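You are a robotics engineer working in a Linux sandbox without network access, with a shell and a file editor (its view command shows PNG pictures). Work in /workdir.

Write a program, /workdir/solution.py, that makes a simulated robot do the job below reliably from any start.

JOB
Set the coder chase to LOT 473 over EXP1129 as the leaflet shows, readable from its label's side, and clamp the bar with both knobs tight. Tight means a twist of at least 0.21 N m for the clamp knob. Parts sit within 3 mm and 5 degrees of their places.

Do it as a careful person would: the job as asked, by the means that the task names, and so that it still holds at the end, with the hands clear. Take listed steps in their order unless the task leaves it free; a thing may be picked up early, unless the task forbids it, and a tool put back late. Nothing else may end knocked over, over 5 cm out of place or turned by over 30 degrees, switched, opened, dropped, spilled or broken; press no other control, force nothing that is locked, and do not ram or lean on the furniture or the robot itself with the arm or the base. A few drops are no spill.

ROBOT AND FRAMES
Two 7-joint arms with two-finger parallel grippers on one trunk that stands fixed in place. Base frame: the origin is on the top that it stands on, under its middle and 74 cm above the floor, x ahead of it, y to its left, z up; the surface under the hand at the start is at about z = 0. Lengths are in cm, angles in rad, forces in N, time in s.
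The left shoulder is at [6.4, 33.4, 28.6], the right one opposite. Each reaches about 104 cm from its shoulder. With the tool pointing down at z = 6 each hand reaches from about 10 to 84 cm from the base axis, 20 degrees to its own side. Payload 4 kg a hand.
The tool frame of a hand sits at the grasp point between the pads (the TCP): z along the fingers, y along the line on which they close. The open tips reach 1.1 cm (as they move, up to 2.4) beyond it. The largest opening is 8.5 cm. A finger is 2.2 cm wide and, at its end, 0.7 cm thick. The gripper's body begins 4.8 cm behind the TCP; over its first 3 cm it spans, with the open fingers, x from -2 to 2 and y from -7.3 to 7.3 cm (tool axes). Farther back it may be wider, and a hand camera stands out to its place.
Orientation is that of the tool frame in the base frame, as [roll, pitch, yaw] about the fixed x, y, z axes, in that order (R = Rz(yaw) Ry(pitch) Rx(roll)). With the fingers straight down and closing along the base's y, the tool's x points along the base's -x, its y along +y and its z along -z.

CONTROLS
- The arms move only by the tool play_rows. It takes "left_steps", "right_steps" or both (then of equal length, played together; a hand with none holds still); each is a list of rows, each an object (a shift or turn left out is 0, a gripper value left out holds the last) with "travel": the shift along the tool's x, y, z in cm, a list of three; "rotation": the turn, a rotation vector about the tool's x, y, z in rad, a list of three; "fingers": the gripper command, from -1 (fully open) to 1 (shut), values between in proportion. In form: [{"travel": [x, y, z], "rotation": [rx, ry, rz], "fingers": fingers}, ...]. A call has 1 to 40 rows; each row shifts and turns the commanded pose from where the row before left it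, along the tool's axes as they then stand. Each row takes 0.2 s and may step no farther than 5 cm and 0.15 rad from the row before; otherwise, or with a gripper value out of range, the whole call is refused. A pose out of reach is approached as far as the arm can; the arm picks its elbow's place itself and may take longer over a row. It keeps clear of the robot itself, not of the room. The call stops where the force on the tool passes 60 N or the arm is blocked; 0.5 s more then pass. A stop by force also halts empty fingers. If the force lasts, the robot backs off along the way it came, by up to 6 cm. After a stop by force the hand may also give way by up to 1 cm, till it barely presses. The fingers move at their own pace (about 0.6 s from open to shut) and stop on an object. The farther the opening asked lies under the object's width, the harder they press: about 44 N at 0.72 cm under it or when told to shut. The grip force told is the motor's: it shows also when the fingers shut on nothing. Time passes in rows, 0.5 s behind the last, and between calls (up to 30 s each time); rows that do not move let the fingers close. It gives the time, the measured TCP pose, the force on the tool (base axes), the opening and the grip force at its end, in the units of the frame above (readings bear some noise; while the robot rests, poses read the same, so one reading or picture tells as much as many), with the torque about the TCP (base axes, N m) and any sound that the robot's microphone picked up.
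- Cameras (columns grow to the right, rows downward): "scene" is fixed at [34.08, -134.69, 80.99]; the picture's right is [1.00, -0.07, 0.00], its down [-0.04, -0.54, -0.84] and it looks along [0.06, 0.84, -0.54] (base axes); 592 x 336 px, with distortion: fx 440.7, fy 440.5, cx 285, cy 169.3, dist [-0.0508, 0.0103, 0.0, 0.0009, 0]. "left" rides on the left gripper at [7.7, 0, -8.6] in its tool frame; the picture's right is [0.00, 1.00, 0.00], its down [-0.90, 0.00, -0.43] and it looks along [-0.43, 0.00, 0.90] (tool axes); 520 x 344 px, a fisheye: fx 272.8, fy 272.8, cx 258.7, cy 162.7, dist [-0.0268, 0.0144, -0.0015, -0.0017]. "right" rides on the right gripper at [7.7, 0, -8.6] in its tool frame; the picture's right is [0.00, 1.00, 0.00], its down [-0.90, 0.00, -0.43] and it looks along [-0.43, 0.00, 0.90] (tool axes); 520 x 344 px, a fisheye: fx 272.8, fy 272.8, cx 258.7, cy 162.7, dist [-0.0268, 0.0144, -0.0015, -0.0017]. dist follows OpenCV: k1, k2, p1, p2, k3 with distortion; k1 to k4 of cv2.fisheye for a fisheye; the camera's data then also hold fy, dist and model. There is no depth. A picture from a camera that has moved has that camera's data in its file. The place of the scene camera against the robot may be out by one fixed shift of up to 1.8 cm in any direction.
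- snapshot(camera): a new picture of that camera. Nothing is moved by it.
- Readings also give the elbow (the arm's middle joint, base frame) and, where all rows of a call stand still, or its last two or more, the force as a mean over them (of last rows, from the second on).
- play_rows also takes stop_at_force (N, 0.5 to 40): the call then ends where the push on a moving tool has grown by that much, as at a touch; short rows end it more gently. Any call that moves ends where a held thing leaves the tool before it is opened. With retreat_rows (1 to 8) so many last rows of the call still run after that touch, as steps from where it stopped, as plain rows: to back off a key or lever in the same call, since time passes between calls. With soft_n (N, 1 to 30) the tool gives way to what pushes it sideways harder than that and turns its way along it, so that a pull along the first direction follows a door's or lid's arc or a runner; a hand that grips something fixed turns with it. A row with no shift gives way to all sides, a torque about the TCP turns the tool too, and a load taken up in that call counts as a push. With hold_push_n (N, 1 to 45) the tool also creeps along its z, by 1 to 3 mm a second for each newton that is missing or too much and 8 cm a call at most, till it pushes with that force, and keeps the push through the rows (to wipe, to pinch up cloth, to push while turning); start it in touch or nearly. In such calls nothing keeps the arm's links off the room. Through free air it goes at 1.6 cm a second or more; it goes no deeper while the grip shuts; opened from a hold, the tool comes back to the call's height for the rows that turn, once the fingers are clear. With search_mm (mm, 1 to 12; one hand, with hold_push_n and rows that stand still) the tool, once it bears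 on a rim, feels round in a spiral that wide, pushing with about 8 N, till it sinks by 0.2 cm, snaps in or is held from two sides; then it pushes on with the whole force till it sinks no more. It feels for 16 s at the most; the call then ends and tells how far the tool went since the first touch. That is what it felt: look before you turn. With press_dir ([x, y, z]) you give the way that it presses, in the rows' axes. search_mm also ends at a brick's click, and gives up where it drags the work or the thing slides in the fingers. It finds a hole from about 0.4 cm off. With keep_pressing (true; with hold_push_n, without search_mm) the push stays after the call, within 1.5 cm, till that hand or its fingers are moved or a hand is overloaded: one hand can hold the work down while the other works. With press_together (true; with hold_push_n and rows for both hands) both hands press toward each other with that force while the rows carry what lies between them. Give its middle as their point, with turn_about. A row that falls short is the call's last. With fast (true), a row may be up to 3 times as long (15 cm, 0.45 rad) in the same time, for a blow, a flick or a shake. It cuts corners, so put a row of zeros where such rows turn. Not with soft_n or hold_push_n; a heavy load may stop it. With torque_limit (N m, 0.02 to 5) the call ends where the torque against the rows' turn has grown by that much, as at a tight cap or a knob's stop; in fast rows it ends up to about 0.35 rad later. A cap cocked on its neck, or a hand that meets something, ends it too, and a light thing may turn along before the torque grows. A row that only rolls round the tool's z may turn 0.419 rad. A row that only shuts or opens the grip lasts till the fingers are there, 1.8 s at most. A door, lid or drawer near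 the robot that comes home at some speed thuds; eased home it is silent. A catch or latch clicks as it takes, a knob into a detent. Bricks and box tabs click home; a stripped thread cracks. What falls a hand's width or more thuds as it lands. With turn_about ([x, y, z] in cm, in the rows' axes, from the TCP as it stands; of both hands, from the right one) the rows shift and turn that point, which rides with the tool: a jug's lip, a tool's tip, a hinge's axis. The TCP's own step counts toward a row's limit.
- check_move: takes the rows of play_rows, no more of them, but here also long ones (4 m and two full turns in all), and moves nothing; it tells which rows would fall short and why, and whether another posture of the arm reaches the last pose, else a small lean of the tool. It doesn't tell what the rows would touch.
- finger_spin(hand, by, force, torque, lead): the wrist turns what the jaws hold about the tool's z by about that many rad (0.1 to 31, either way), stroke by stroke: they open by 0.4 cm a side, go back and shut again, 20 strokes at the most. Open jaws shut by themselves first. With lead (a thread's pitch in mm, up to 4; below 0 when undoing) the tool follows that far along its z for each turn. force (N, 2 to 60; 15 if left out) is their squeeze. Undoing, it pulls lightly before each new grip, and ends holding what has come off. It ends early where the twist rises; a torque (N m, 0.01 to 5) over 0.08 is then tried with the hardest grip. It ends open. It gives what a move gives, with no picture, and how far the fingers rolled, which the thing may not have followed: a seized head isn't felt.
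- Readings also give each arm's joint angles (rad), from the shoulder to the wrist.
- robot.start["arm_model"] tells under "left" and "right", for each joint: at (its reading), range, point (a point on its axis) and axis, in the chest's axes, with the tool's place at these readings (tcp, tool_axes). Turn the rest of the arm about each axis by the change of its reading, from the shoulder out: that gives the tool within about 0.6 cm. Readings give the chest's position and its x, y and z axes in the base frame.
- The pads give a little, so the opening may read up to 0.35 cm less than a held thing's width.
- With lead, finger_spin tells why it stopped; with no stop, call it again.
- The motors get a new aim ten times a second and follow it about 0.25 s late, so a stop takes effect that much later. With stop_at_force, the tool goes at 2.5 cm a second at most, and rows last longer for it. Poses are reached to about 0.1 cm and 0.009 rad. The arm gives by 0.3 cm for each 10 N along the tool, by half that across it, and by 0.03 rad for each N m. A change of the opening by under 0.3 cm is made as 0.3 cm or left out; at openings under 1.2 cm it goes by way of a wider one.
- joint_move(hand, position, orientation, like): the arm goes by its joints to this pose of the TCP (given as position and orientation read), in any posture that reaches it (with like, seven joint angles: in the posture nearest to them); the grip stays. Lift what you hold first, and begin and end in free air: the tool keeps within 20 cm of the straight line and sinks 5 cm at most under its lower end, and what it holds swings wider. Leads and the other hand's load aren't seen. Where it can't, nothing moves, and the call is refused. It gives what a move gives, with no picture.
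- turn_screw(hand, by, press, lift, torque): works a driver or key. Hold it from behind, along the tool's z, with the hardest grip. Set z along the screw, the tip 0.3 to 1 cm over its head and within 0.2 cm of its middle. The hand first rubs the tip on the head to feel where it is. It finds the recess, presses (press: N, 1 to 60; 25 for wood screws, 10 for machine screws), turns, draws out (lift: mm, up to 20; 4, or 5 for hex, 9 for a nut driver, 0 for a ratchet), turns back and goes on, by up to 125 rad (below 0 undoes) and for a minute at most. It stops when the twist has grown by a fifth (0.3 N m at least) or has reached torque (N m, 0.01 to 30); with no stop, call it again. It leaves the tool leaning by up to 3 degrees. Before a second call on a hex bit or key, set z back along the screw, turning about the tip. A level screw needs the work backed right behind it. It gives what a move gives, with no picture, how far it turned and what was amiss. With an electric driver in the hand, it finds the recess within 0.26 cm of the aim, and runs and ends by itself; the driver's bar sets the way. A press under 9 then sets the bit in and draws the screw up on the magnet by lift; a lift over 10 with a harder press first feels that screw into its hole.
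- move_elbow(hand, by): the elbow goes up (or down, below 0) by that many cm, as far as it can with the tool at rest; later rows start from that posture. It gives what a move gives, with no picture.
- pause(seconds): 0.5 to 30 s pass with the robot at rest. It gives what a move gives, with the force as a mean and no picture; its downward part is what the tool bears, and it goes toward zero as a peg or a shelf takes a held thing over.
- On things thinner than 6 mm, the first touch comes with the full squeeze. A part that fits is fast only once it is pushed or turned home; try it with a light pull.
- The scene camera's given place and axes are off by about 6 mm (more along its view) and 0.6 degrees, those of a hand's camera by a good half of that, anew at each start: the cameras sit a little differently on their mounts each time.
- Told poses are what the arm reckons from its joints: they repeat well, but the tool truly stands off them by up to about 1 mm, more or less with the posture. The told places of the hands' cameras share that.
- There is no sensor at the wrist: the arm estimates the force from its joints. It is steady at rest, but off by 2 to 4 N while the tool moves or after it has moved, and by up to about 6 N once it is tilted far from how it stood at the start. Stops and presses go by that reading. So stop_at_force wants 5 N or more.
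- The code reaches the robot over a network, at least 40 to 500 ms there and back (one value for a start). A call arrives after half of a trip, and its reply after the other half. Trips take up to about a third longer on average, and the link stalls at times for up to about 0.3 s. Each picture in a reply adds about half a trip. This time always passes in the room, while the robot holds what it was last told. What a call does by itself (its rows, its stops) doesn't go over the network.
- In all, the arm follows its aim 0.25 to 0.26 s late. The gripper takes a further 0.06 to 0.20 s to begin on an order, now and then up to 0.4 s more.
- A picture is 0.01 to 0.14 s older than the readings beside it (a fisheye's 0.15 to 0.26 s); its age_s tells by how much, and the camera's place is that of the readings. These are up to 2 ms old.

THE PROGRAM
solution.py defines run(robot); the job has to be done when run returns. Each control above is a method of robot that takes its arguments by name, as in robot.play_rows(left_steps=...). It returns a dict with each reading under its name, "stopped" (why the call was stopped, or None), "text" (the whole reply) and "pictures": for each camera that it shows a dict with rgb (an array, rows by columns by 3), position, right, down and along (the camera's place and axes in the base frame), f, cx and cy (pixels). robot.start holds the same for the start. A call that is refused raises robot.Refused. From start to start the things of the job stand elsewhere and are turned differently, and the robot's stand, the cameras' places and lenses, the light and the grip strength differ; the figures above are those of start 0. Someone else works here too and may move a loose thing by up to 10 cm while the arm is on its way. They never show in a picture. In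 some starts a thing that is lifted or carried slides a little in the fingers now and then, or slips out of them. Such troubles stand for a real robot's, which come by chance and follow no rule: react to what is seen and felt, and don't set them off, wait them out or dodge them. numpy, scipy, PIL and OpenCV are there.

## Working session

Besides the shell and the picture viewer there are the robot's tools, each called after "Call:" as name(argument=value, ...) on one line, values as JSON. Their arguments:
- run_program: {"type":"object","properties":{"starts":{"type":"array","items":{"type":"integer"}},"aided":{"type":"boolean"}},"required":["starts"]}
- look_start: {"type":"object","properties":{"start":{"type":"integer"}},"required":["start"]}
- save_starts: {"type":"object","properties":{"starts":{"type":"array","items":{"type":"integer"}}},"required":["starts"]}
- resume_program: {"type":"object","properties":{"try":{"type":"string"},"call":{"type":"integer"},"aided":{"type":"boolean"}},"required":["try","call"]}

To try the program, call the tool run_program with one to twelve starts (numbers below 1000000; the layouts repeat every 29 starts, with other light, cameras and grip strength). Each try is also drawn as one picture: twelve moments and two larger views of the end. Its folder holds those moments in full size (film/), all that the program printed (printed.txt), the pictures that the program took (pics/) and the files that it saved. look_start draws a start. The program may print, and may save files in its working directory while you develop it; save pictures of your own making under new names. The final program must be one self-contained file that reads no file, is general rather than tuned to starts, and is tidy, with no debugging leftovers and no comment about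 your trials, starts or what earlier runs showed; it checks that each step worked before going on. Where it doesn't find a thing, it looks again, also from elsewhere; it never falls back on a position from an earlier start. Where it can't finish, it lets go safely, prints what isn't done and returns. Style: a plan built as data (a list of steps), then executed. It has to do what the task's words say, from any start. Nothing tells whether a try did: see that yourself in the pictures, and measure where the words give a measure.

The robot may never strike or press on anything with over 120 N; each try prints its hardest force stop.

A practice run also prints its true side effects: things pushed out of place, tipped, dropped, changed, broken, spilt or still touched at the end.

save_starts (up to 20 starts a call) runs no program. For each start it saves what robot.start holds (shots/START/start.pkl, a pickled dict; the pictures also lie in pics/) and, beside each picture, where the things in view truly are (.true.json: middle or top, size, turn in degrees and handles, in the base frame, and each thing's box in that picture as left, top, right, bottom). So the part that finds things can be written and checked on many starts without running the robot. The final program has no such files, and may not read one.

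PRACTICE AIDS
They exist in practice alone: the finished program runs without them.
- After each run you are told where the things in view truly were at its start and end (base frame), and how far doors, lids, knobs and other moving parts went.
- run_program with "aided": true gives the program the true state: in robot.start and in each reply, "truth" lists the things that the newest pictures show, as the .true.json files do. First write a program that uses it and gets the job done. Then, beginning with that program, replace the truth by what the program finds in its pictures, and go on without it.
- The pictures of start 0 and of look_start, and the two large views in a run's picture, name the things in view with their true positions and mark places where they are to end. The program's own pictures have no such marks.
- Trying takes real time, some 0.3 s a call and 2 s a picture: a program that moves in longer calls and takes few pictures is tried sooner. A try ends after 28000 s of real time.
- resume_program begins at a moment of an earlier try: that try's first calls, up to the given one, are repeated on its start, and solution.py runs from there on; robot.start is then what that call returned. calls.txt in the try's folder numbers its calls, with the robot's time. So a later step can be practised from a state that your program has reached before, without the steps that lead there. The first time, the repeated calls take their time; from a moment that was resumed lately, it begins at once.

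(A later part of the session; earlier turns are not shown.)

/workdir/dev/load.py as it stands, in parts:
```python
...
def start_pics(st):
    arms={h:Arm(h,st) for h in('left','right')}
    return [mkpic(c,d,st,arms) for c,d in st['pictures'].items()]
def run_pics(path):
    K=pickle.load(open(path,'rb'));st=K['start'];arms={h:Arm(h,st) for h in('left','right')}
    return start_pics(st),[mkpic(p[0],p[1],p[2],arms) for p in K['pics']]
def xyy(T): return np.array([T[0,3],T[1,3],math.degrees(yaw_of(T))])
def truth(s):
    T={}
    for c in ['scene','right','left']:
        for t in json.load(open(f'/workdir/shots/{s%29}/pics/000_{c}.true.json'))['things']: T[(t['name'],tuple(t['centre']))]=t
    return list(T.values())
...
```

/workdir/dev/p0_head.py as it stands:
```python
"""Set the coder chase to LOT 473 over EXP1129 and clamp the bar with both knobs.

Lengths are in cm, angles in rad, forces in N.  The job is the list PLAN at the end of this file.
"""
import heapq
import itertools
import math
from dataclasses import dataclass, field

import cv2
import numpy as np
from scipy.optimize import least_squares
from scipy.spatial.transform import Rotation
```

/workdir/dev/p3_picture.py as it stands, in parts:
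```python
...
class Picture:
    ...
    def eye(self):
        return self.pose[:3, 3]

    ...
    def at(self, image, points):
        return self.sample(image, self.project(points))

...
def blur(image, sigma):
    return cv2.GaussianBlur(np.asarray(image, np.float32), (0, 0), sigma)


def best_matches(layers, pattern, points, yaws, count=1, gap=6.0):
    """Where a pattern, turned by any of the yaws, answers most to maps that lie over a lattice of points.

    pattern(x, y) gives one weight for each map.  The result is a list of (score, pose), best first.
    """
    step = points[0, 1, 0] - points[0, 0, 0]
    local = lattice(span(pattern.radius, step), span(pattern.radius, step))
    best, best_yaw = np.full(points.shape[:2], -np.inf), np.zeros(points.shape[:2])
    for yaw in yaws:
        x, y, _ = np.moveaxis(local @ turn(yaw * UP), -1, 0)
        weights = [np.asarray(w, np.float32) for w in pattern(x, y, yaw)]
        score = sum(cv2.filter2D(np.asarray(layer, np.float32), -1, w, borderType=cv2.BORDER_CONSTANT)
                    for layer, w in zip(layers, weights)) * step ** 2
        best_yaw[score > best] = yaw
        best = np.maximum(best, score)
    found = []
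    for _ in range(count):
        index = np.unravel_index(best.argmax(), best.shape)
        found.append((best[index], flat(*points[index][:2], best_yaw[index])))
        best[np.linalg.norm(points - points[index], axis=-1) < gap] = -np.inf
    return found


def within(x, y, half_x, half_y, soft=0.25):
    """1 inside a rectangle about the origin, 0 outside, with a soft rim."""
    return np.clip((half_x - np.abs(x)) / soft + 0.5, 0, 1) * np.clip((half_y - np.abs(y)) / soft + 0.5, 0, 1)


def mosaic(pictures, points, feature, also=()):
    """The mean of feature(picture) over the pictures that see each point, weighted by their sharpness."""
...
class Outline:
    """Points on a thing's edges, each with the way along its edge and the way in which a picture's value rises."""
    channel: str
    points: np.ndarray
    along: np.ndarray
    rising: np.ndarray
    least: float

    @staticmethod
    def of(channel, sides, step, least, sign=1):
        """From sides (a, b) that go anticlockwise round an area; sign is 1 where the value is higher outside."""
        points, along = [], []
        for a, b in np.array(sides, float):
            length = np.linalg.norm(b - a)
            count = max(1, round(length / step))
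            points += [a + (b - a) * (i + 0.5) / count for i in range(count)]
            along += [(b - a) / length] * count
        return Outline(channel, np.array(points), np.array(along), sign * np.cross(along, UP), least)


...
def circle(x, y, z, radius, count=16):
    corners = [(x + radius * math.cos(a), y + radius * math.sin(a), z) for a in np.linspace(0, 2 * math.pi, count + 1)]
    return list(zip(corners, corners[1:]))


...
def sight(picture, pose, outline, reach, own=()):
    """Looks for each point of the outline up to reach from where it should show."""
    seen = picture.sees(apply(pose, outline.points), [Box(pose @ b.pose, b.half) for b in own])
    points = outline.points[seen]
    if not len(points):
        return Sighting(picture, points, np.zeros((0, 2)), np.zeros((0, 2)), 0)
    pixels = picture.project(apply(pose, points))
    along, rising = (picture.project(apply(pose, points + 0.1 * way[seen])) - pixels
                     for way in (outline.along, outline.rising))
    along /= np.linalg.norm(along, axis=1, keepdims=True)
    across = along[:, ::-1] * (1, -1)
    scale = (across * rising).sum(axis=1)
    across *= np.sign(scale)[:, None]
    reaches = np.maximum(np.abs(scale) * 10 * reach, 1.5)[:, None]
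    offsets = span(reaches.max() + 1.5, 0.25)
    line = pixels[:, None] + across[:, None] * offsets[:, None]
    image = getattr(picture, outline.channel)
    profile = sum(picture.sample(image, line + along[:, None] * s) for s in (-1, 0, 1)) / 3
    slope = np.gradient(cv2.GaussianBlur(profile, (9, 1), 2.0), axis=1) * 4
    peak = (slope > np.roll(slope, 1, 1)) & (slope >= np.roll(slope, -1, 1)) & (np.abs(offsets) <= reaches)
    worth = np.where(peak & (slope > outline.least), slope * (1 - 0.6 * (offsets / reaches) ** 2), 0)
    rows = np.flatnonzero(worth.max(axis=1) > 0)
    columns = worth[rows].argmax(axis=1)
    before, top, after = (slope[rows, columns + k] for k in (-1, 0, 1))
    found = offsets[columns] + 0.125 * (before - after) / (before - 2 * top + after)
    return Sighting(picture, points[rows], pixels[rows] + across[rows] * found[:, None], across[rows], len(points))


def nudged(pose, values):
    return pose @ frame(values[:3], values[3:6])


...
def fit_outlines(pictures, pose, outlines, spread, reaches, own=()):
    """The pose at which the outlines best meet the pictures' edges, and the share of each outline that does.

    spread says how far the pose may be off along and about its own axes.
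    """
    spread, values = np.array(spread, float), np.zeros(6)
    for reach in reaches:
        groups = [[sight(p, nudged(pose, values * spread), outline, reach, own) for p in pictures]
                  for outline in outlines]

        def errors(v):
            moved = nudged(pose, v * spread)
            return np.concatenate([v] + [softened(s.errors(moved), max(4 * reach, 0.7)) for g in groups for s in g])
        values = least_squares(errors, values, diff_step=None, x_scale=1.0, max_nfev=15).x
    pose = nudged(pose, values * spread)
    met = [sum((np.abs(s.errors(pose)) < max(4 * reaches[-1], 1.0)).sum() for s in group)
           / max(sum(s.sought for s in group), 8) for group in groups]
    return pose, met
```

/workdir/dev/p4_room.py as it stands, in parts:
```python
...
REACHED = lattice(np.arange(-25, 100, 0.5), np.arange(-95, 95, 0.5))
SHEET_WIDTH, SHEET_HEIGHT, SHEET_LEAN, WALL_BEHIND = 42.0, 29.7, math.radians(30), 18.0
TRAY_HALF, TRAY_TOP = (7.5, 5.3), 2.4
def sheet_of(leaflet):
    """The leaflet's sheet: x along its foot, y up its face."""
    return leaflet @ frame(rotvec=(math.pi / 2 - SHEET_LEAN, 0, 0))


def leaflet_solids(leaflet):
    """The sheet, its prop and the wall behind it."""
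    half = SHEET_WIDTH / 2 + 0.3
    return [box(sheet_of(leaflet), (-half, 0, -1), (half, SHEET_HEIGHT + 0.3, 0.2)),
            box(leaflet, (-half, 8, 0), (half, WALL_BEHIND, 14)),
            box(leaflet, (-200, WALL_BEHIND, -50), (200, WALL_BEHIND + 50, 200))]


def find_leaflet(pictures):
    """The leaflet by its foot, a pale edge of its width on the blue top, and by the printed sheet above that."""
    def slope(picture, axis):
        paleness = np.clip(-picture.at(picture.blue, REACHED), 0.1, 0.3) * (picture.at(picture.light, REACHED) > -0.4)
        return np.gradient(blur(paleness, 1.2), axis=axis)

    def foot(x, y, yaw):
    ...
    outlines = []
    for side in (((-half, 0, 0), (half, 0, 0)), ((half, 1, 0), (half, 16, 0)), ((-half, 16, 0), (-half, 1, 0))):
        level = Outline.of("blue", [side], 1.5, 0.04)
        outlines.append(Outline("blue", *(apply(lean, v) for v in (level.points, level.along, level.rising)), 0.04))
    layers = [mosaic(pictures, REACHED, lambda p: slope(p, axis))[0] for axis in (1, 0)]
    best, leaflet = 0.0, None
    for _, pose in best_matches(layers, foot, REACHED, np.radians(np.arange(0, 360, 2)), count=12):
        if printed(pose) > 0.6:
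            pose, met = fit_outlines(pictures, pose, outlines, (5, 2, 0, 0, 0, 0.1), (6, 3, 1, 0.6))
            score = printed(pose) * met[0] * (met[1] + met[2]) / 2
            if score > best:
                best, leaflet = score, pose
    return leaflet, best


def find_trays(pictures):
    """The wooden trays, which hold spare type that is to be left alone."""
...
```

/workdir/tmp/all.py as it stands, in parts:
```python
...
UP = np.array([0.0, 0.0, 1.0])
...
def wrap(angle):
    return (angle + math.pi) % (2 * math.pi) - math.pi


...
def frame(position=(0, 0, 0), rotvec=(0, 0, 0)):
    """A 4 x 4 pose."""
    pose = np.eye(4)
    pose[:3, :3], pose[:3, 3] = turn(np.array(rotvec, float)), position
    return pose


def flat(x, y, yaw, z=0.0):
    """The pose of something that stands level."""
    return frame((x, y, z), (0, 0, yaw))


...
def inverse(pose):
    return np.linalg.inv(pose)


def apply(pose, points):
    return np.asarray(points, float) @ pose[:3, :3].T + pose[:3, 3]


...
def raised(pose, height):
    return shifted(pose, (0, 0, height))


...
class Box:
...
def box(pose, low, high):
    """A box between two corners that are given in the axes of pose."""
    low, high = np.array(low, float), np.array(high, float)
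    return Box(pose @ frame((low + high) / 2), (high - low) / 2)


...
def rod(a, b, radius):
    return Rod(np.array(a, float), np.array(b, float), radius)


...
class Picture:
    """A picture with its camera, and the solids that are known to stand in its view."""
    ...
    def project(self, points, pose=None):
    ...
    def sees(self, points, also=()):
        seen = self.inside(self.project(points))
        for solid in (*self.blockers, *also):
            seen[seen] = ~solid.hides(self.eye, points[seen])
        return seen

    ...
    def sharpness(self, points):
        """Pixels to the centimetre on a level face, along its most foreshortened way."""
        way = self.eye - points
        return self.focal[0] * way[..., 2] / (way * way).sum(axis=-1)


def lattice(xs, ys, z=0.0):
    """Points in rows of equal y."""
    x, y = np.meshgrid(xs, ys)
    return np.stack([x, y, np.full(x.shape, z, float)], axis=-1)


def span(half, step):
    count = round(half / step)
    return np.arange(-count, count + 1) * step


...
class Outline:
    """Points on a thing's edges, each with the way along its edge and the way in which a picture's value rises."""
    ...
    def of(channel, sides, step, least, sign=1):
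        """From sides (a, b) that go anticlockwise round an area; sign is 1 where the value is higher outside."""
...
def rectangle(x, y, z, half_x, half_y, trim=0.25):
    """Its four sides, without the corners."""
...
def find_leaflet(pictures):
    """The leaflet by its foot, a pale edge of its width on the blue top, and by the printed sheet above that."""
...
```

View /workdir/tmp/a.png

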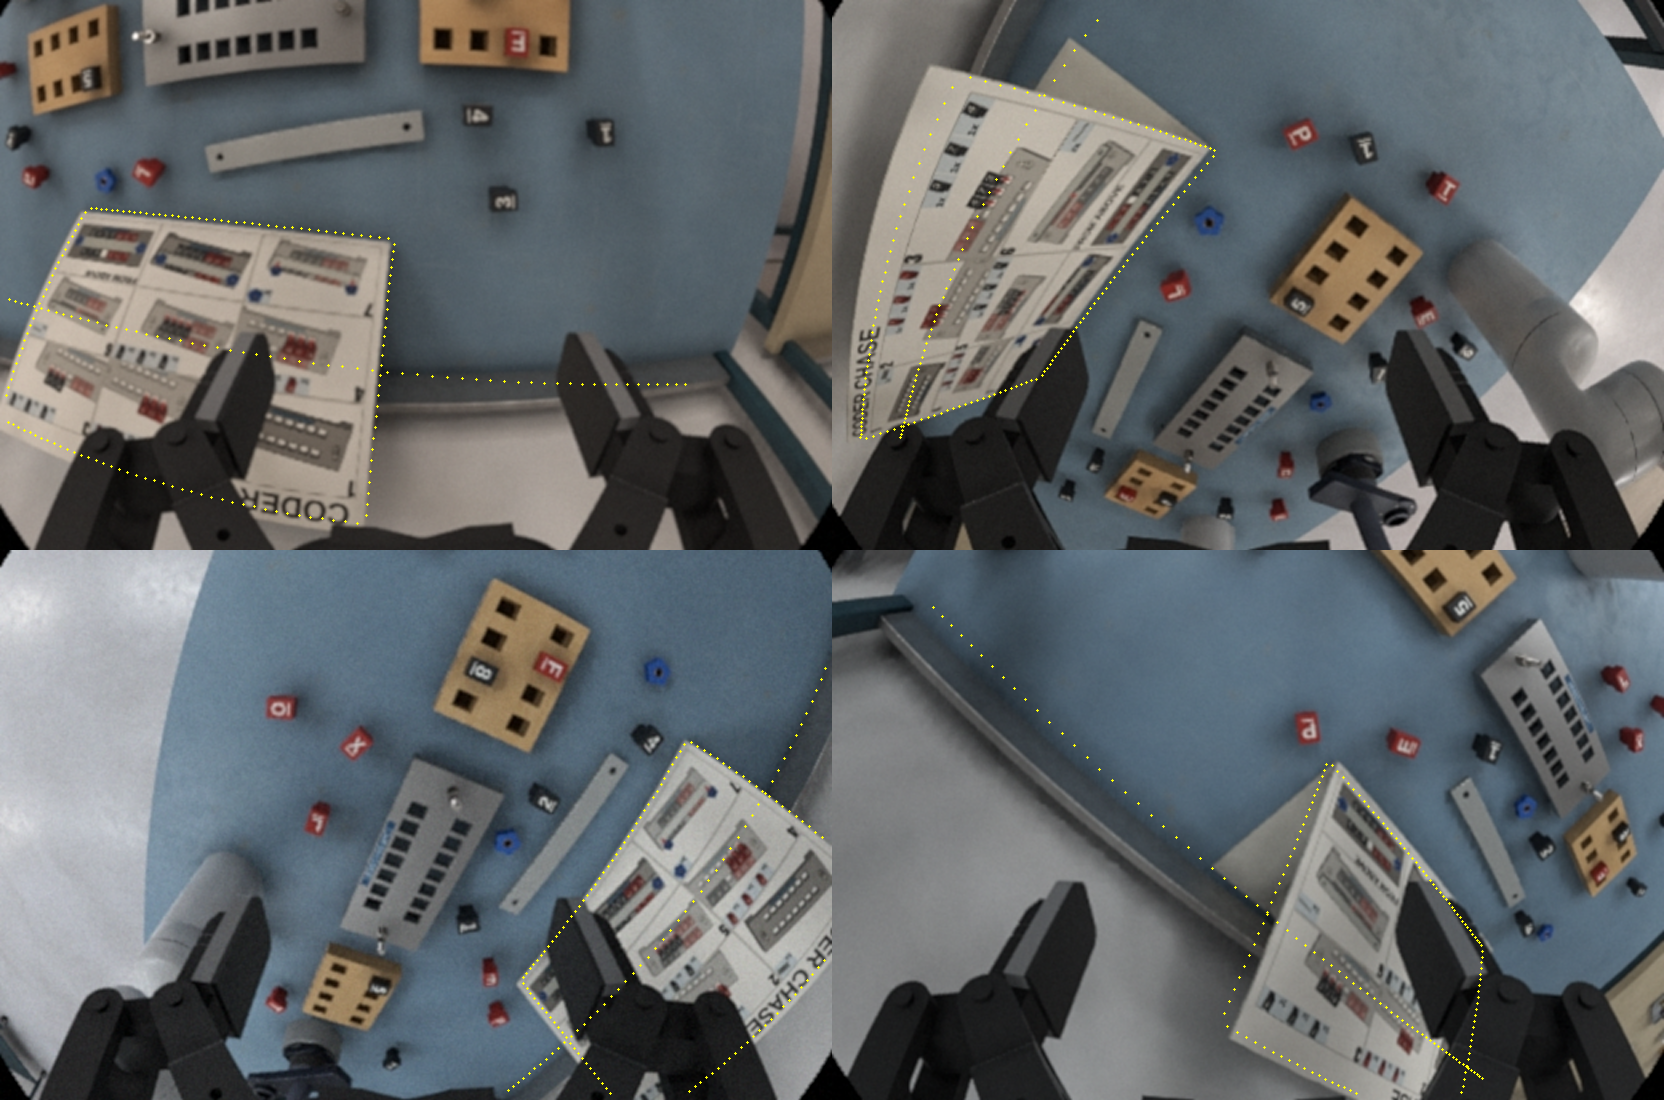

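```bash
cd /workdir; cat > tmp/m.py <<'EOF'
exec(open('/workdir/dev/load.py').read())
for s,k,u in ((1,6,(931-832,67)),(16,4,(1233-832,1037-550))):
    a,b=run_pics(f'runs/007_start{s}/ex3.pkl')
    L,sc=find_leaflet(a+b)
    r=least_squares(lambda v:b[k].project(apply(L,(21,v[0],v[1])))-(np.array(u)+.5)/1.6+.5,[15,26]);print(r.x,np.hypot(*r.x),math.degrees(math.atan2(*r.x)))
    for side in (1,):
        o=Outline.of('blue',rectangle(0,0,0,1,1),1,0)
K=pickle.load(open('runs/004_start2/ex1.pkl','rb'))
p=Picture(K['leaf0'],[]);a=start_pics(pickle.load(open('shots/2/start.pkl','rb')));L=flat(51.3,-9.3,math.radians(-44.2))
r=least_squares(lambda v:p.project(apply(L,(21.2,v[0],v[1])))-(np.array((777,176))+.5)/1.7+.5,[15,26]);print(r.x,np.hypot(*r.x),math.degrees(math.atan2(*r.x)))
# glyph gallery from the sharpest views at hand
ims={}
names={'letter l':'L','letter o':'O','letter t':'T','four':'4','seven':'7','three':'3','letter e':'E','letter x':'X','letter p':'P','one':'1','two':'2','nine':'9'}
for s in range(29):
    for p in start_pics(pickle.load(open(f'shots/{s}/start.pkl','rb'))):
        if p.name=='scene': continue
        for t in truth(s):
            n=names.get(t['name'].replace(' type block',''))
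            if not n: continue
            T=flat(*t['centre'][:2],math.radians(t['yaw']),3.8);G=apply(T,lattice(span(1.5,.025),span(1.9,.025)[::-1]))
            if p.sees(G[::20,::20]).all(): ims.setdefault(n,[]).append((p.sharpness(T[:3,3]),cv2.remap(p.rgb,p.project(G).astype(np.float32),None,cv2.INTER_CUBIC)))
cv2.imwrite('tmp/a.png',np.hstack([np.vstack([i for _,i in sorted(v,key=lambda x:-x[0])[:3]]) for v in ims.values()])[...,::-1])
print({k:len(v) for k,v in ims.items()})
EOF
python3 tmp/m.py
```

```text
[15.79 27.09] 31.353597923537933 30.236462588390353
[13.44 27.71] 30.80105559968842 25.874059469682976
[14.91 26.14] 30.090906388866316 29.705165554445475
{'L': 33, 'O': 14, 'E': 26, 'P': 34, 'T': 26, '1': 51, '9': 29, '7': 23, '4': 20, '2': 14, '3': 20, 'X': 21}[ WARN:0@11.726] global loadsave.cpp:1063 imwrite_ Unsupported depth image for selected encoder is fallbacked to CV_8U.
```

View /workdir/tmp/a.png

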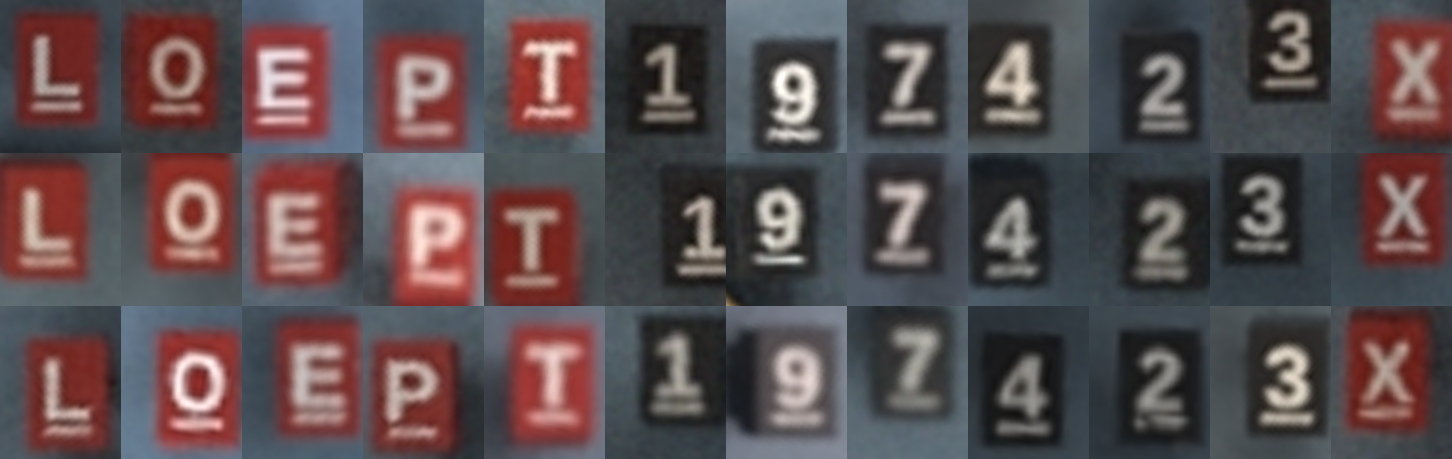

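```bash
cd /workdir; python3 - <<'EOF'
s=open('/workdir/dev/p4_room.py').read()
s=s.replace("42.0, 29.7, math.radians(30), 18.0","42.0, 31.3, math.radians(29), 19.0")
s=s.replace("(6, 3, 1, 0.6))","(6, 3, 1.5))")
s=s.replace("    return found\n","    return [pose for score, pose in found if score > 55]\n")
s=s.replace('''def leaflet_solids(leaflet):
    """The sheet, its prop and the wall behind it."""
    half = SHEET_WIDTH / 2 + 0.3
    return [box(sheet_of(leaflet), (-half, 0, -1), (half, SHEET_HEIGHT + 0.3, 0.2)),
            box(leaflet, (-half, 8, 0), (half, WALL_BEHIND, 14)),
            box(leaflet, (-200, WALL_BEHIND, -50), (200, WALL_BEHIND + 50, 200))]
''','''def leaflet_solids(leaflet):
    """The sheet and its prop."""
    half = SHEET_WIDTH / 2 + 0.4
    return [box(sheet_of(leaflet), (-half, -0.4, -1.5), (half, SHEET_HEIGHT, 0.4)),
            box(leaflet, (-half, 0, -1), (half, WALL_BEHIND, 0.5)), box(leaflet, (-half, 9, 0), (half, WALL_BEHIND, 14))]


def find_wall(pictures, leaflet):
    """The back of the bench, where its blue top ends behind the leaflet."""
    sides = [((55, 0, 0), (24, 0, 0)), ((-24, 0, 0), (-55, 0, 0))]
    wall, _ = fit_outlines(pictures, leaflet @ frame((0, WALL_BEHIND, 0)), [Outline.of("blue", sides, 2, 0.02, -1)],
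                           (0, 3, 0, 0, 0, 0.1), (8, 4, 2))
    return wall
''')
open('/workdir/dev/p4_room.py','w').write(s)
s=open('/workdir/dev/p3_picture.py').read()
s=s.replace('''    least: float

    @staticmethod
    def of(channel, sides, step, least, sign=1):
        """From sides (a, b) that go anticlockwise round an area; sign is 1 where the value is higher outside."""''','''    least: float
    rim: bool = False

    @staticmethod
    def of(channel, sides, step, least, sign=1, rim=False):
        """From sides (a, b) that go anticlockwise round an area; sign is 1 where the value is higher outside.

        Of a rim, only the sides count behind which the camera sees the bench.
        """''')
s=s.replace("sign * np.cross(along, UP), least)","sign * np.cross(along, UP), least, rim)")
s=s.replace('''    points = outline.points[seen]
''','''    if outline.rim:
        seen &= ((apply(inverse(pose), picture.eye) - outline.points) * np.cross(outline.along, UP)).sum(axis=1) < 0
    points = outline.points[seen]
''')
s=s.replace("least_squares(errors, values, diff_step=None, x_scale=1.0, max_nfev=15)","least_squares(errors, values, max_nfev=15)")
open('/workdir/dev/p3_picture.py','w').write(s)
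EOF
cat > dev/p5_parts.py <<'EOF'
# ---------------------------------------------------------------- the parts
# Each part's pose has its origin in the middle of its top face.  The chase's x runs along its rows and its label
# lies toward -y; a block's sign stands upright toward +y.

CHASE_HALF, CHASE_TOP = (12.0, 5.2), 2.5
PITCH, ROW_OFFSET, POCKET_HALF = 2.25, 2.6, (0.8, 1.0)
LABEL_Y, LABEL_HALF = -4.5, (4.5, 0.45)
STUD_X, SHOULDER, STUD_TIP = 10.2, 1.5, 4.2
HEAD_HALF, HEAD_HEIGHT, TYPE_HEIGHT = (1.0, 1.4), 1.5, 3.8
BAR_HALF, BAR_HEIGHT, BAR_HOLE = (11.8, 1.5), 1.0, 0.45
KNOB_RADIUS, KNOB_HEIGHT, KNOB_BORE = 1.6, 1.9, 0.55
POCKETS = [(row, column) for row in (0, 1) for column in range(7)]

# The white signs, as strokes through points (x, y, x, y, ...) on the top face.  F, 5 and 8 are spare type.
UNDERLINE = (-.52, -.9, .52, -.9)
SIGNS = {
    "L": [(-.38, .8, -.38, -.4, .45, -.4)],
    "O": [(0, .82, -.37, .66, -.52, .2, -.37, -.26, 0, -.42, .37, -.26, .52, .2, .37, .66, 0, .82)],
    "T": [(-.48, .8, .48, .8), (0, .8, 0, -.4)],
    "E": [(.45, .8, -.4, .8, -.4, -.4, .45, -.4), (-.4, .2, .4, .2)],
    "X": [(-.42, .82, .45, -.42), (.42, .82, -.45, -.42)],
    "P": [(-.4, -.4, -.4, .8, .2, .8, .42, .6, .42, .32, .2, .12, -.4, .12)],
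    "F": [(.42, .8, -.36, .8, -.36, -.4), (-.36, .16, .38, .16)],
    "1": [(-.32, .56, .02, .8, .02, -.4), (-.34, -.4, .4, -.4)],
    "2": [(-.33, .56, -.2, .78, .15, .8, .33, .6, .26, .3, -.2, -.1, -.36, -.4, .38, -.4)],
    "3": [(-.33, .6, -.15, .8, .15, .8, .32, .6, .2, .3, -.05, .22, .25, .12, .36, -.12, .2, -.4, -.18, -.4, -.36, -.2)],
    "4": [(.22, -.4, .22, .8, -.42, -.1, .45, -.1)],
    "5": [(.32, .8, -.28, .8, -.3, .22, .08, .32, .34, .1, .34, -.2, .12, -.42, -.18, -.4, -.35, -.22)],
    "7": [(-.36, .8, .36, .8, .05, .22, -.1, -.4)],
    "8": [(0, .22, -.3, .42, -.26, .74, 0, .82, .26, .74, .3, .42, 0, .22, -.34, 0, -.3, -.32, 0, -.42, .3, -.32,
           .34, 0, 0, .22)],
    "9": [(.33, .25, 0, .05, -.3, .18, -.35, .55, -.15, .8, .15, .8, .35, .5, .34, -.05, .15, -.38, -.12, -.42,
           -.3, -.25)],
}
STROKE, UNDERLINE_STROKE = 0.13, 0.1


@dataclass(eq=False)
class Part:
    kind: str
    pose: np.ndarray
    sign: str = ""
    trust: float = 0.0
    placed: bool = False

    def boxes(self):
        """Its shape, in its own axes."""
        own = np.eye(4)
        if self.kind == "type":
            return [box(own, (-HEAD_HALF[0], -HEAD_HALF[1], -HEAD_HEIGHT), (*HEAD_HALF, 0)),
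                    box(own, (-0.78, -0.98, -TYPE_HEIGHT), (0.78, 0.98, -HEAD_HEIGHT))]
        if self.kind == "bar":
            return [box(own, (-BAR_HALF[0], -BAR_HALF[1], -BAR_HEIGHT), (*BAR_HALF, 0))]
        if self.kind == "knob":
            return [box(flat(0, 0, yaw), (-1.4, -0.8, -KNOB_HEIGHT), (1.4, 0.8, 0)) for yaw in (0, 1.05, 2.1)]
        return [box(own, (-CHASE_HALF[0], -CHASE_HALF[1], -CHASE_TOP), (*CHASE_HALF, -0.02)),
                *(box(own, (x - 0.6, -0.6, 0), (x + 0.6, 0.6, STUD_TIP)) for x in (-STUD_X, STUD_X))]

    def solids(self):
        return [Box(self.pose @ b.pose, b.half) for b in self.boxes()]

    def balls(self):
        """Balls (x, y, z, radius) in its own axes that cover it while it is carried."""
        if self.kind == "type":
            return np.array([(0, 0, -0.8, 1.7), (0, 0, -2.7, 1.2)])
        if self.kind == "bar":
            return np.array([(x, y, -0.5, 0.8) for x in span(11.2, 1.4) for y in (-0.9, 0.9)])
        return np.array([(0.7 * math.cos(a), 0.7 * math.sin(a), -0.95, 1.0) for a in span(2.4, 1.2)])


def pocket_place(pocket):
    """Where a block's top is when it sits in that pocket, in the chase's axes; row 0 is the upper line."""
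    row, column = pocket
    return frame(((column - 3) * PITCH, ROW_OFFSET * (1 - 2 * row), HEAD_HEIGHT))


# ---------------------------------------------------------------- finding the parts

FACE = lattice(span(1.6, 0.05), span(1.6, 0.05))


def stroke_cover(stroke, half_width):
    points = np.reshape(stroke, (-1, 2))
    distance = np.min([rod((*a, 0), (*b, 0), half_width).distance(FACE) for a, b in zip(points, points[1:])], axis=0)
    return np.clip(0.5 - distance / 0.05, 0, 1)


SIGN_IMAGES = {sign: np.max([stroke_cover(s, STROKE) for s in strokes] + [stroke_cover(UNDERLINE, UNDERLINE_STROKE)],
                            axis=0).astype(np.float32) for sign, strokes in SIGNS.items()}


def normalised(rows):
    rows = rows - rows.mean(axis=-1, keepdims=True)
    return rows / (np.linalg.norm(rows, axis=-1, keepdims=True) + 1e-6)


def sign_bank():
    """Every sign at every 10 degrees, as rows to be compared with a round patch."""
    disc = np.linalg.norm(FACE[::2, ::2], axis=-1) < 1.32
    names, rows = [], []
    for (sign, image), degrees in itertools.product(SIGN_IMAGES.items(), range(0, 360, 10)):
        turned = cv2.warpAffine(blur(image, 2.6), cv2.getRotationMatrix2D((32, 32), -degrees, 1), image.shape)
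        names.append((sign, math.radians(degrees)))
        rows.append(turned[::2, ::2][disc])
    return disc, names, normalised(np.array(rows))


def fit_sign(picture, pose, sign, spread, also=()):
    """The pose near the given one at which the sign best matches the picture, and how well it does (up to 1)."""
    spread = np.array(spread, float)
    used = within(FACE[..., 0], FACE[..., 1], HEAD_HALF[0] - 0.15, HEAD_HALF[1] - 0.2) > 0.5
    used &= np.indices(used.shape).sum(axis=0) % 2 == 0
    seen = picture.sees(apply(pose, FACE[used]), also)
    if seen.mean() < 0.6:
        return pose, 0.0
    points, green = FACE[used][seen], np.ascontiguousarray(picture.rgb[..., 1])
    pixel = np.linalg.norm(pose[:3, 3] - picture.eye) / picture.focal[0] / 0.05
    wanted = normalised(blur(SIGN_IMAGES[sign], 0.6 + 0.85 * pixel)[used][seen])

    def shown(values):
        pixels = picture.project(apply(nudged(pose, values * spread), points))
        return normalised(map_coordinates(green, pixels.T[::-1], order=1, mode="nearest"))

    values = least_squares(lambda v: np.concatenate([v, 60 * (shown(v) - wanted)]), np.zeros(6), max_nfev=25).x
    return nudged(pose, values * spread), float(shown(values) @ wanted)


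def read_block(picture, spot, bank):
    """The standing block whose sign shows at about that spot."""
    disc, names, rows = bank
    patch = picture.at(picture.rgb[..., 1].copy(), lattice(span(2.4, 0.1), span(2.4, 0.1)) + spot)
    strokes = cv2.morphologyEx(patch, cv2.MORPH_TOPHAT, cv2.getStructuringElement(cv2.MORPH_ELLIPSE, (9, 9)))
    windows = np.lib.stride_tricks.sliding_window_view(strokes[3:-3, 3:-3], disc.shape)
    scores = normalised(windows[..., disc]) @ rows.T
    red = np.median(picture.at(picture.blue, lattice(span(0.8, 0.1), span(0.8, 0.1)) + spot)) < -0.5
    scores[..., [sign.isalpha() != red for sign, _ in names]] = -1
    tried, best = [], Part("type", frame(spot))
    for index in np.argsort(-scores.max(axis=(0, 1)))[:40]:
        sign, yaw = names[index]
        row, column = np.unravel_index(scores[..., index].argmax(), scores.shape[:2])
        if len(tried) == 4 or scores[row, column, index] < 0.5:
            break
        if not any(sign == s and abs(wrap(yaw - y)) < 0.6 for s, y in tried):
            tried.append((sign, yaw))
            start = flat(spot[0] + 0.1 * (column - 5), spot[1] + 0.1 * (row - 5), yaw, spot[2])
            pose, match = fit_sign(picture, start, sign, (0.3, 0.3, 0, 0, 0, 0.2))
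            if match > best.trust:
                best = Part("type", pose, sign, match)
    return best


def area_in_view(picture, z, step, reach=42):
    """A lattice at that height round the point below the camera."""
    return lattice(span(reach, step) + picture.eye[0], span(reach, step) + picture.eye[1], z)


def peaks(values, points, least, gap):
    """The points at which the values are highest within the gap, best first."""
    size = 2 * round(gap / (points[0, 1, 0] - points[0, 0, 0])) + 1
    top = (values >= cv2.dilate(values, np.ones((size, size), np.uint8))) & (values > least)
    return points[top][np.argsort(-values[top])]


def find_blocks(picture, bank):
    """The standing blocks that a picture shows: thin white strokes on a face that is dark in green."""
    points = area_in_view(picture, TYPE_HEIGHT, 0.15, min(42, 1.4 * picture.eye[2]))
    light = picture.at(picture.light, points)
    ground = cv2.morphologyEx(light, cv2.MORPH_OPEN, cv2.getStructuringElement(cv2.MORPH_ELLIPSE, (7, 7)))
    strokes = blur((light - ground) * (ground < -0.3), 4.0) * (picture.sharpness(points) > 4.0)
    spots = peaks(strokes, points, 0.1, 1.2)
    found = []
    for spot in spots[picture.sees(spots)][:60] if len(spots) else ():
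        if picture.sees(spot + lattice((-1.2, 1.2), (-1.2, 1.2))).all():
            found.append(read_block(picture, spot, bank))
    return [block for block in found if block.trust > 0.8]


def chase_outlines(filled):
    pockets = [side for pocket in POCKETS if pocket not in filled
               for side in rectangle(*pocket_place(pocket)[:2, 3], 0, *POCKET_HALF)]
    return [Outline.of("light", pockets, 0.4, 0.06), Outline.of("blue", rectangle(0, 0, 0, *CHASE_HALF), 0.8, 0.025, rim=True),
            Outline.of("blue", rectangle(0, LABEL_Y, 0, *LABEL_HALF, 0.15), 0.6, 0.04, -1)]


def find_chase(pictures, filled):
    """The chase by its two rows of dark pockets or heads on a grey plate; its label tells which way round it is."""
    points = REACHED + CHASE_TOP * UP

    def dark(picture):
        return np.clip(picture.at(blur(picture.light, 9) - picture.light, points), -0.3, 0.3)

    def grey(picture):
        return np.abs(picture.at(picture.blue, points) + 0.3) < 0.18

    def plate(x, y, yaw):
        rows, top = within(x, np.abs(y) - ROW_OFFSET, 3.5 * PITCH, POCKET_HALF[1]), within(x, y, *CHASE_HALF)
        around = within(x, y, CHASE_HALF[0] + 1.5, CHASE_HALF[1] + 1.5)
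        return 4 * (rows - top * rows.sum() / top.sum()), 0.5 * (2 * top - around - rows)
    plate.radius = 15.5

    layers = [mosaic(pictures, points, feature)[0] for feature in (dark, grey)]
    score, pose = best_matches(layers, plate, points, np.radians(np.arange(0, 180, 2)))[0]
    label = lattice(span(LABEL_HALF[0], 0.2), span(0.8, 0.2) + LABEL_Y)
    ways = [raised(pose, CHASE_TOP) @ flat(0, 0, yaw) for yaw in (0, math.pi)]
    blues = [mosaic(pictures, apply(way, label), lambda p: p.at(p.blue, apply(way, label)) > 0.12)[0].mean()
             for way in ways]
    return ways[int(np.argmax(blues))], score, blues


BAR_OUTLINES = [Outline.of("blue", rectangle(0, 0, 0, *BAR_HALF), 0.7, 0.02, rim=True),
                Outline.of("light", circle(-STUD_X, 0, 0, BAR_HOLE) + circle(STUD_X, 0, 0, BAR_HOLE), 1, 0.05)]


def find_bar(pictures, also):
    """The bar: a grey strip of its size on the blue top."""
    points = REACHED + BAR_HEIGHT * UP

    def grey(picture):
        return 2.0 * ((np.abs(picture.at(picture.blue, points) + 0.3) < 0.18) & (picture.at(picture.light, points) > -0.5)) - 1

    def strip(x, y, yaw):
        return [2 * within(x, y, *BAR_HALF) - within(x, y, BAR_HALF[0] + 1.5, BAR_HALF[1] + 1.3)]
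    strip.radius = 14

    layer = mosaic(pictures, points, grey, also)[0]
    score, pose = best_matches([layer], strip, points, np.radians(np.arange(0, 180, 2)))[0]
    return raised(pose, BAR_HEIGHT), score


KNOB_OUTLINES = [Outline.of("blue", circle(0, 0, 0, KNOB_BORE, 24), 1, 0.05)]


def find_knobs(picture, also):
    """The knobs that a picture shows: round spots of a deeper blue than the bench's."""
    points = area_in_view(picture, KNOB_HEIGHT - 0.4, 0.2, min(42, 1.4 * picture.eye[2]))
    deep = picture.at(picture.blue, points) > 0.25
    spots = peaks(blur(deep, 4.0) * (picture.sharpness(points) > 3.5), points, 0.45, 2.0)
    return [Part("knob", frame((*spot[:2], KNOB_HEIGHT)), trust=float(picture.sharpness(spot))) for spot in spots
            if picture.sees(spot + lattice((-1, 1), (-1, 1)), also).all()]


EOF
sed -i 's/^from scipy.optimize import least_squares/from scipy.ndimage import map_coordinates\nfrom scipy.optimize import least_squares/' dev/p0_head.py
cat >> dev/load.py <<'EOF'
NAMES={'letter l':'L','letter o':'O','letter t':'T','four':'4','seven':'7','three':'3','letter e':'E','letter x':'X','letter p':'P','one':'1','two':'2','nine':'9'}
def tname(t): return NAMES.get(t['name'].replace(' type block',''),t['name'].split()[-1])
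def tpose(t): return flat(*t['centre'][:2],math.radians(t['yaw']),t['foot_top_z'][1] if 'chase' not in t['name'] else 2.5)
EOF
cat > tmp/m.py <<'EOF'
exec(open('/workdir/dev/load.py').read())
bank=sign_bank()
for s in (1,14,16,17):
    a,b=run_pics(f'runs/007_start{s}/ex3.pkl');P=a+b;T=truth(s)
    L,sc=find_leaflet(P);tr=find_trays(P)
    for p in P: p.blockers+=leaflet_solids(L)
    t=time.time();W=find_wall(P,L);print('==',s,round(sc,2),'wall',xyy(inverse(L)@W),xyy(W)[2],len(tr))
    C,sc,bl=find_chase(P,[]);print('chase',xyy(inverse(tpose(T[0]))@C),sc,bl,round(time.time()-t,1))
    also=Part('chase',C).solids()+[box(x,(-7.5,-5.3,0),(7.5,5.3,2.4)) for x in tr]
    B,sc=find_bar(P,also);print('bar',xyy(inverse(tpose(T[14]))@B),sc,round(time.time()-t,1))
    H=[p for p in P if p.name!='scene']
    print('knobs',[(k.pose[:2,3].round(1).tolist()) for p in H for k in find_knobs(p,also)],T[15]['centre'])
    good={};bad=[]
    for p in H:
        for k in find_blocks(p,bank):
            d=[np.linalg.norm(tpose(x)[:2,3]-k.pose[:2,3]) for x in T];x=T[int(np.argmin(d))];e=xyy(inverse(tpose(x))@k.pose)
            if min(d)<2 and tname(x)==k.sign and abs(e[2])<15: good.setdefault(k.sign,[]).append(round(k.trust,2))
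            else: bad.append((k.sign,tname(x) if min(d)<2 else '-',round(e[2]),round(k.trust,2),round(float(p.sharpness(k.pose[:3,3])),1)))
    print(good,'\n  bad',bad,round(time.time()-t,1))
EOF
python3 tmp/m.py
```

```text
== 1 0.67 wall [-0.   22.44  6.52] -90.46986955507614 2
chase [ 0.  0. -0.] 121.28665161132812 [np.float64(0.0), np.float64(0.0030588117378397904)] 3.0
bar [ -0.11  -0.09 179.  ] 114.53141021728516 4.5
knobs [[36.9, -20.2], [36.8, -20.0], [12.2, -5.8], [36.8, -20.1], [37.1, -19.4], [11.5, -6.0], [37.5, -20.1]] [11.5, -6.6, 1.0]
{'L': [0.96, 0.97, 0.97], 'P': [0.93, 0.9, 0.93], '1': [0.97, 0.97, 0.97, 0.96, 0.98], '3': [0.95]} 
  bad [] 6.6
== 14 0.36 wall [ 0.   21.19  1.88] -45.14300452540338 2
chase [-0.19 -0.05 -1.  ] 104.18154907226562 [np.float64(0.0), np.float64(0.054613480290487564)] 3.0
bar [ 0.42  0.28 -1.  ] 97.21871948242188 4.6
knobs [[39.4, -5.9], [39.5, -5.6], [41.4, -5.7], [69.0, -40.1]] [40.3, -6.3, 1.0]
{'L': [0.95, 0.95, 0.95], 'P': [0.92], 'T': [0.91], '1': [0.94, 0.94, 0.95, 0.96, 0.96], 'O': [0.95, 0.93, 0.96], '3': [0.93, 0.93], '7': [0.94], '2': [0.95, 0.94, 0.95]} 
  bad [('F', '-', -99, 0.93, 6.0), ('F', '-', -99, 0.92, 6.0)] 7.4
== 16 0.58 wall [ 0.   20.52  1.29] -135.16959964667026 2
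chase [-0.07 -0.07 -1.  ] 96.29270935058594 [np.float64(0.0), np.float64(0.026188215112715074)] 2.9
bar [  0.13   0.16 179.  ] 98.9786376953125 4.5
knobs [[40.4, 26.4], [63.9, 39.5], [41.5, 26.7], [41.7, 26.3], [63.9, 39.5], [62.7, 39.4], [40.1, 26.4], [40.8, 25.0]] [63.4, 39.8, 1.0]
{'1': [0.97, 0.97, 0.98, 0.97, 0.97, 0.97], 'O': [0.94], 'L': [0.96, 0.94], '3': [0.97]} 
  bad [('F', 'P', 0, 0.84, 7.9), ('F', '-', 93, 0.94, 5.7), ('F', '-', -174, 0.95, 6.0), ('F', '-', 94, 0.94, 6.4)] 7.9
== 17 0.62 wall [ 0.   22.52 -0.26] -47.588695023194866 2
chase [-0.53  0.11 -0.  ] 111.41230773925781 [np.float64(0.0), np.float64(0.08157510414082315)] 2.7
bar [  0.08  -0.21 179.  ] 97.06815338134766 4.1
knobs [[60.0, -56.8], [27.7, -1.2], [27.8, -1.1], [27.5, -1.2], [60.0, -56.6], [60.9, -56.0]] [27.7, -1.7, 1.0]
{'T': [0.94, 0.94, 0.94, 0.94], '7': [0.92, 0.94, 0.93, 0.92], 'L': [0.96, 0.95, 0.96, 0.93], '1': [0.97, 0.95, 0.97], 'X': [0.97], '3': [0.94, 0.96], '2': [0.95]} 
  bad [('4', '-', -94, 0.86, 4.7)] 7.6
```

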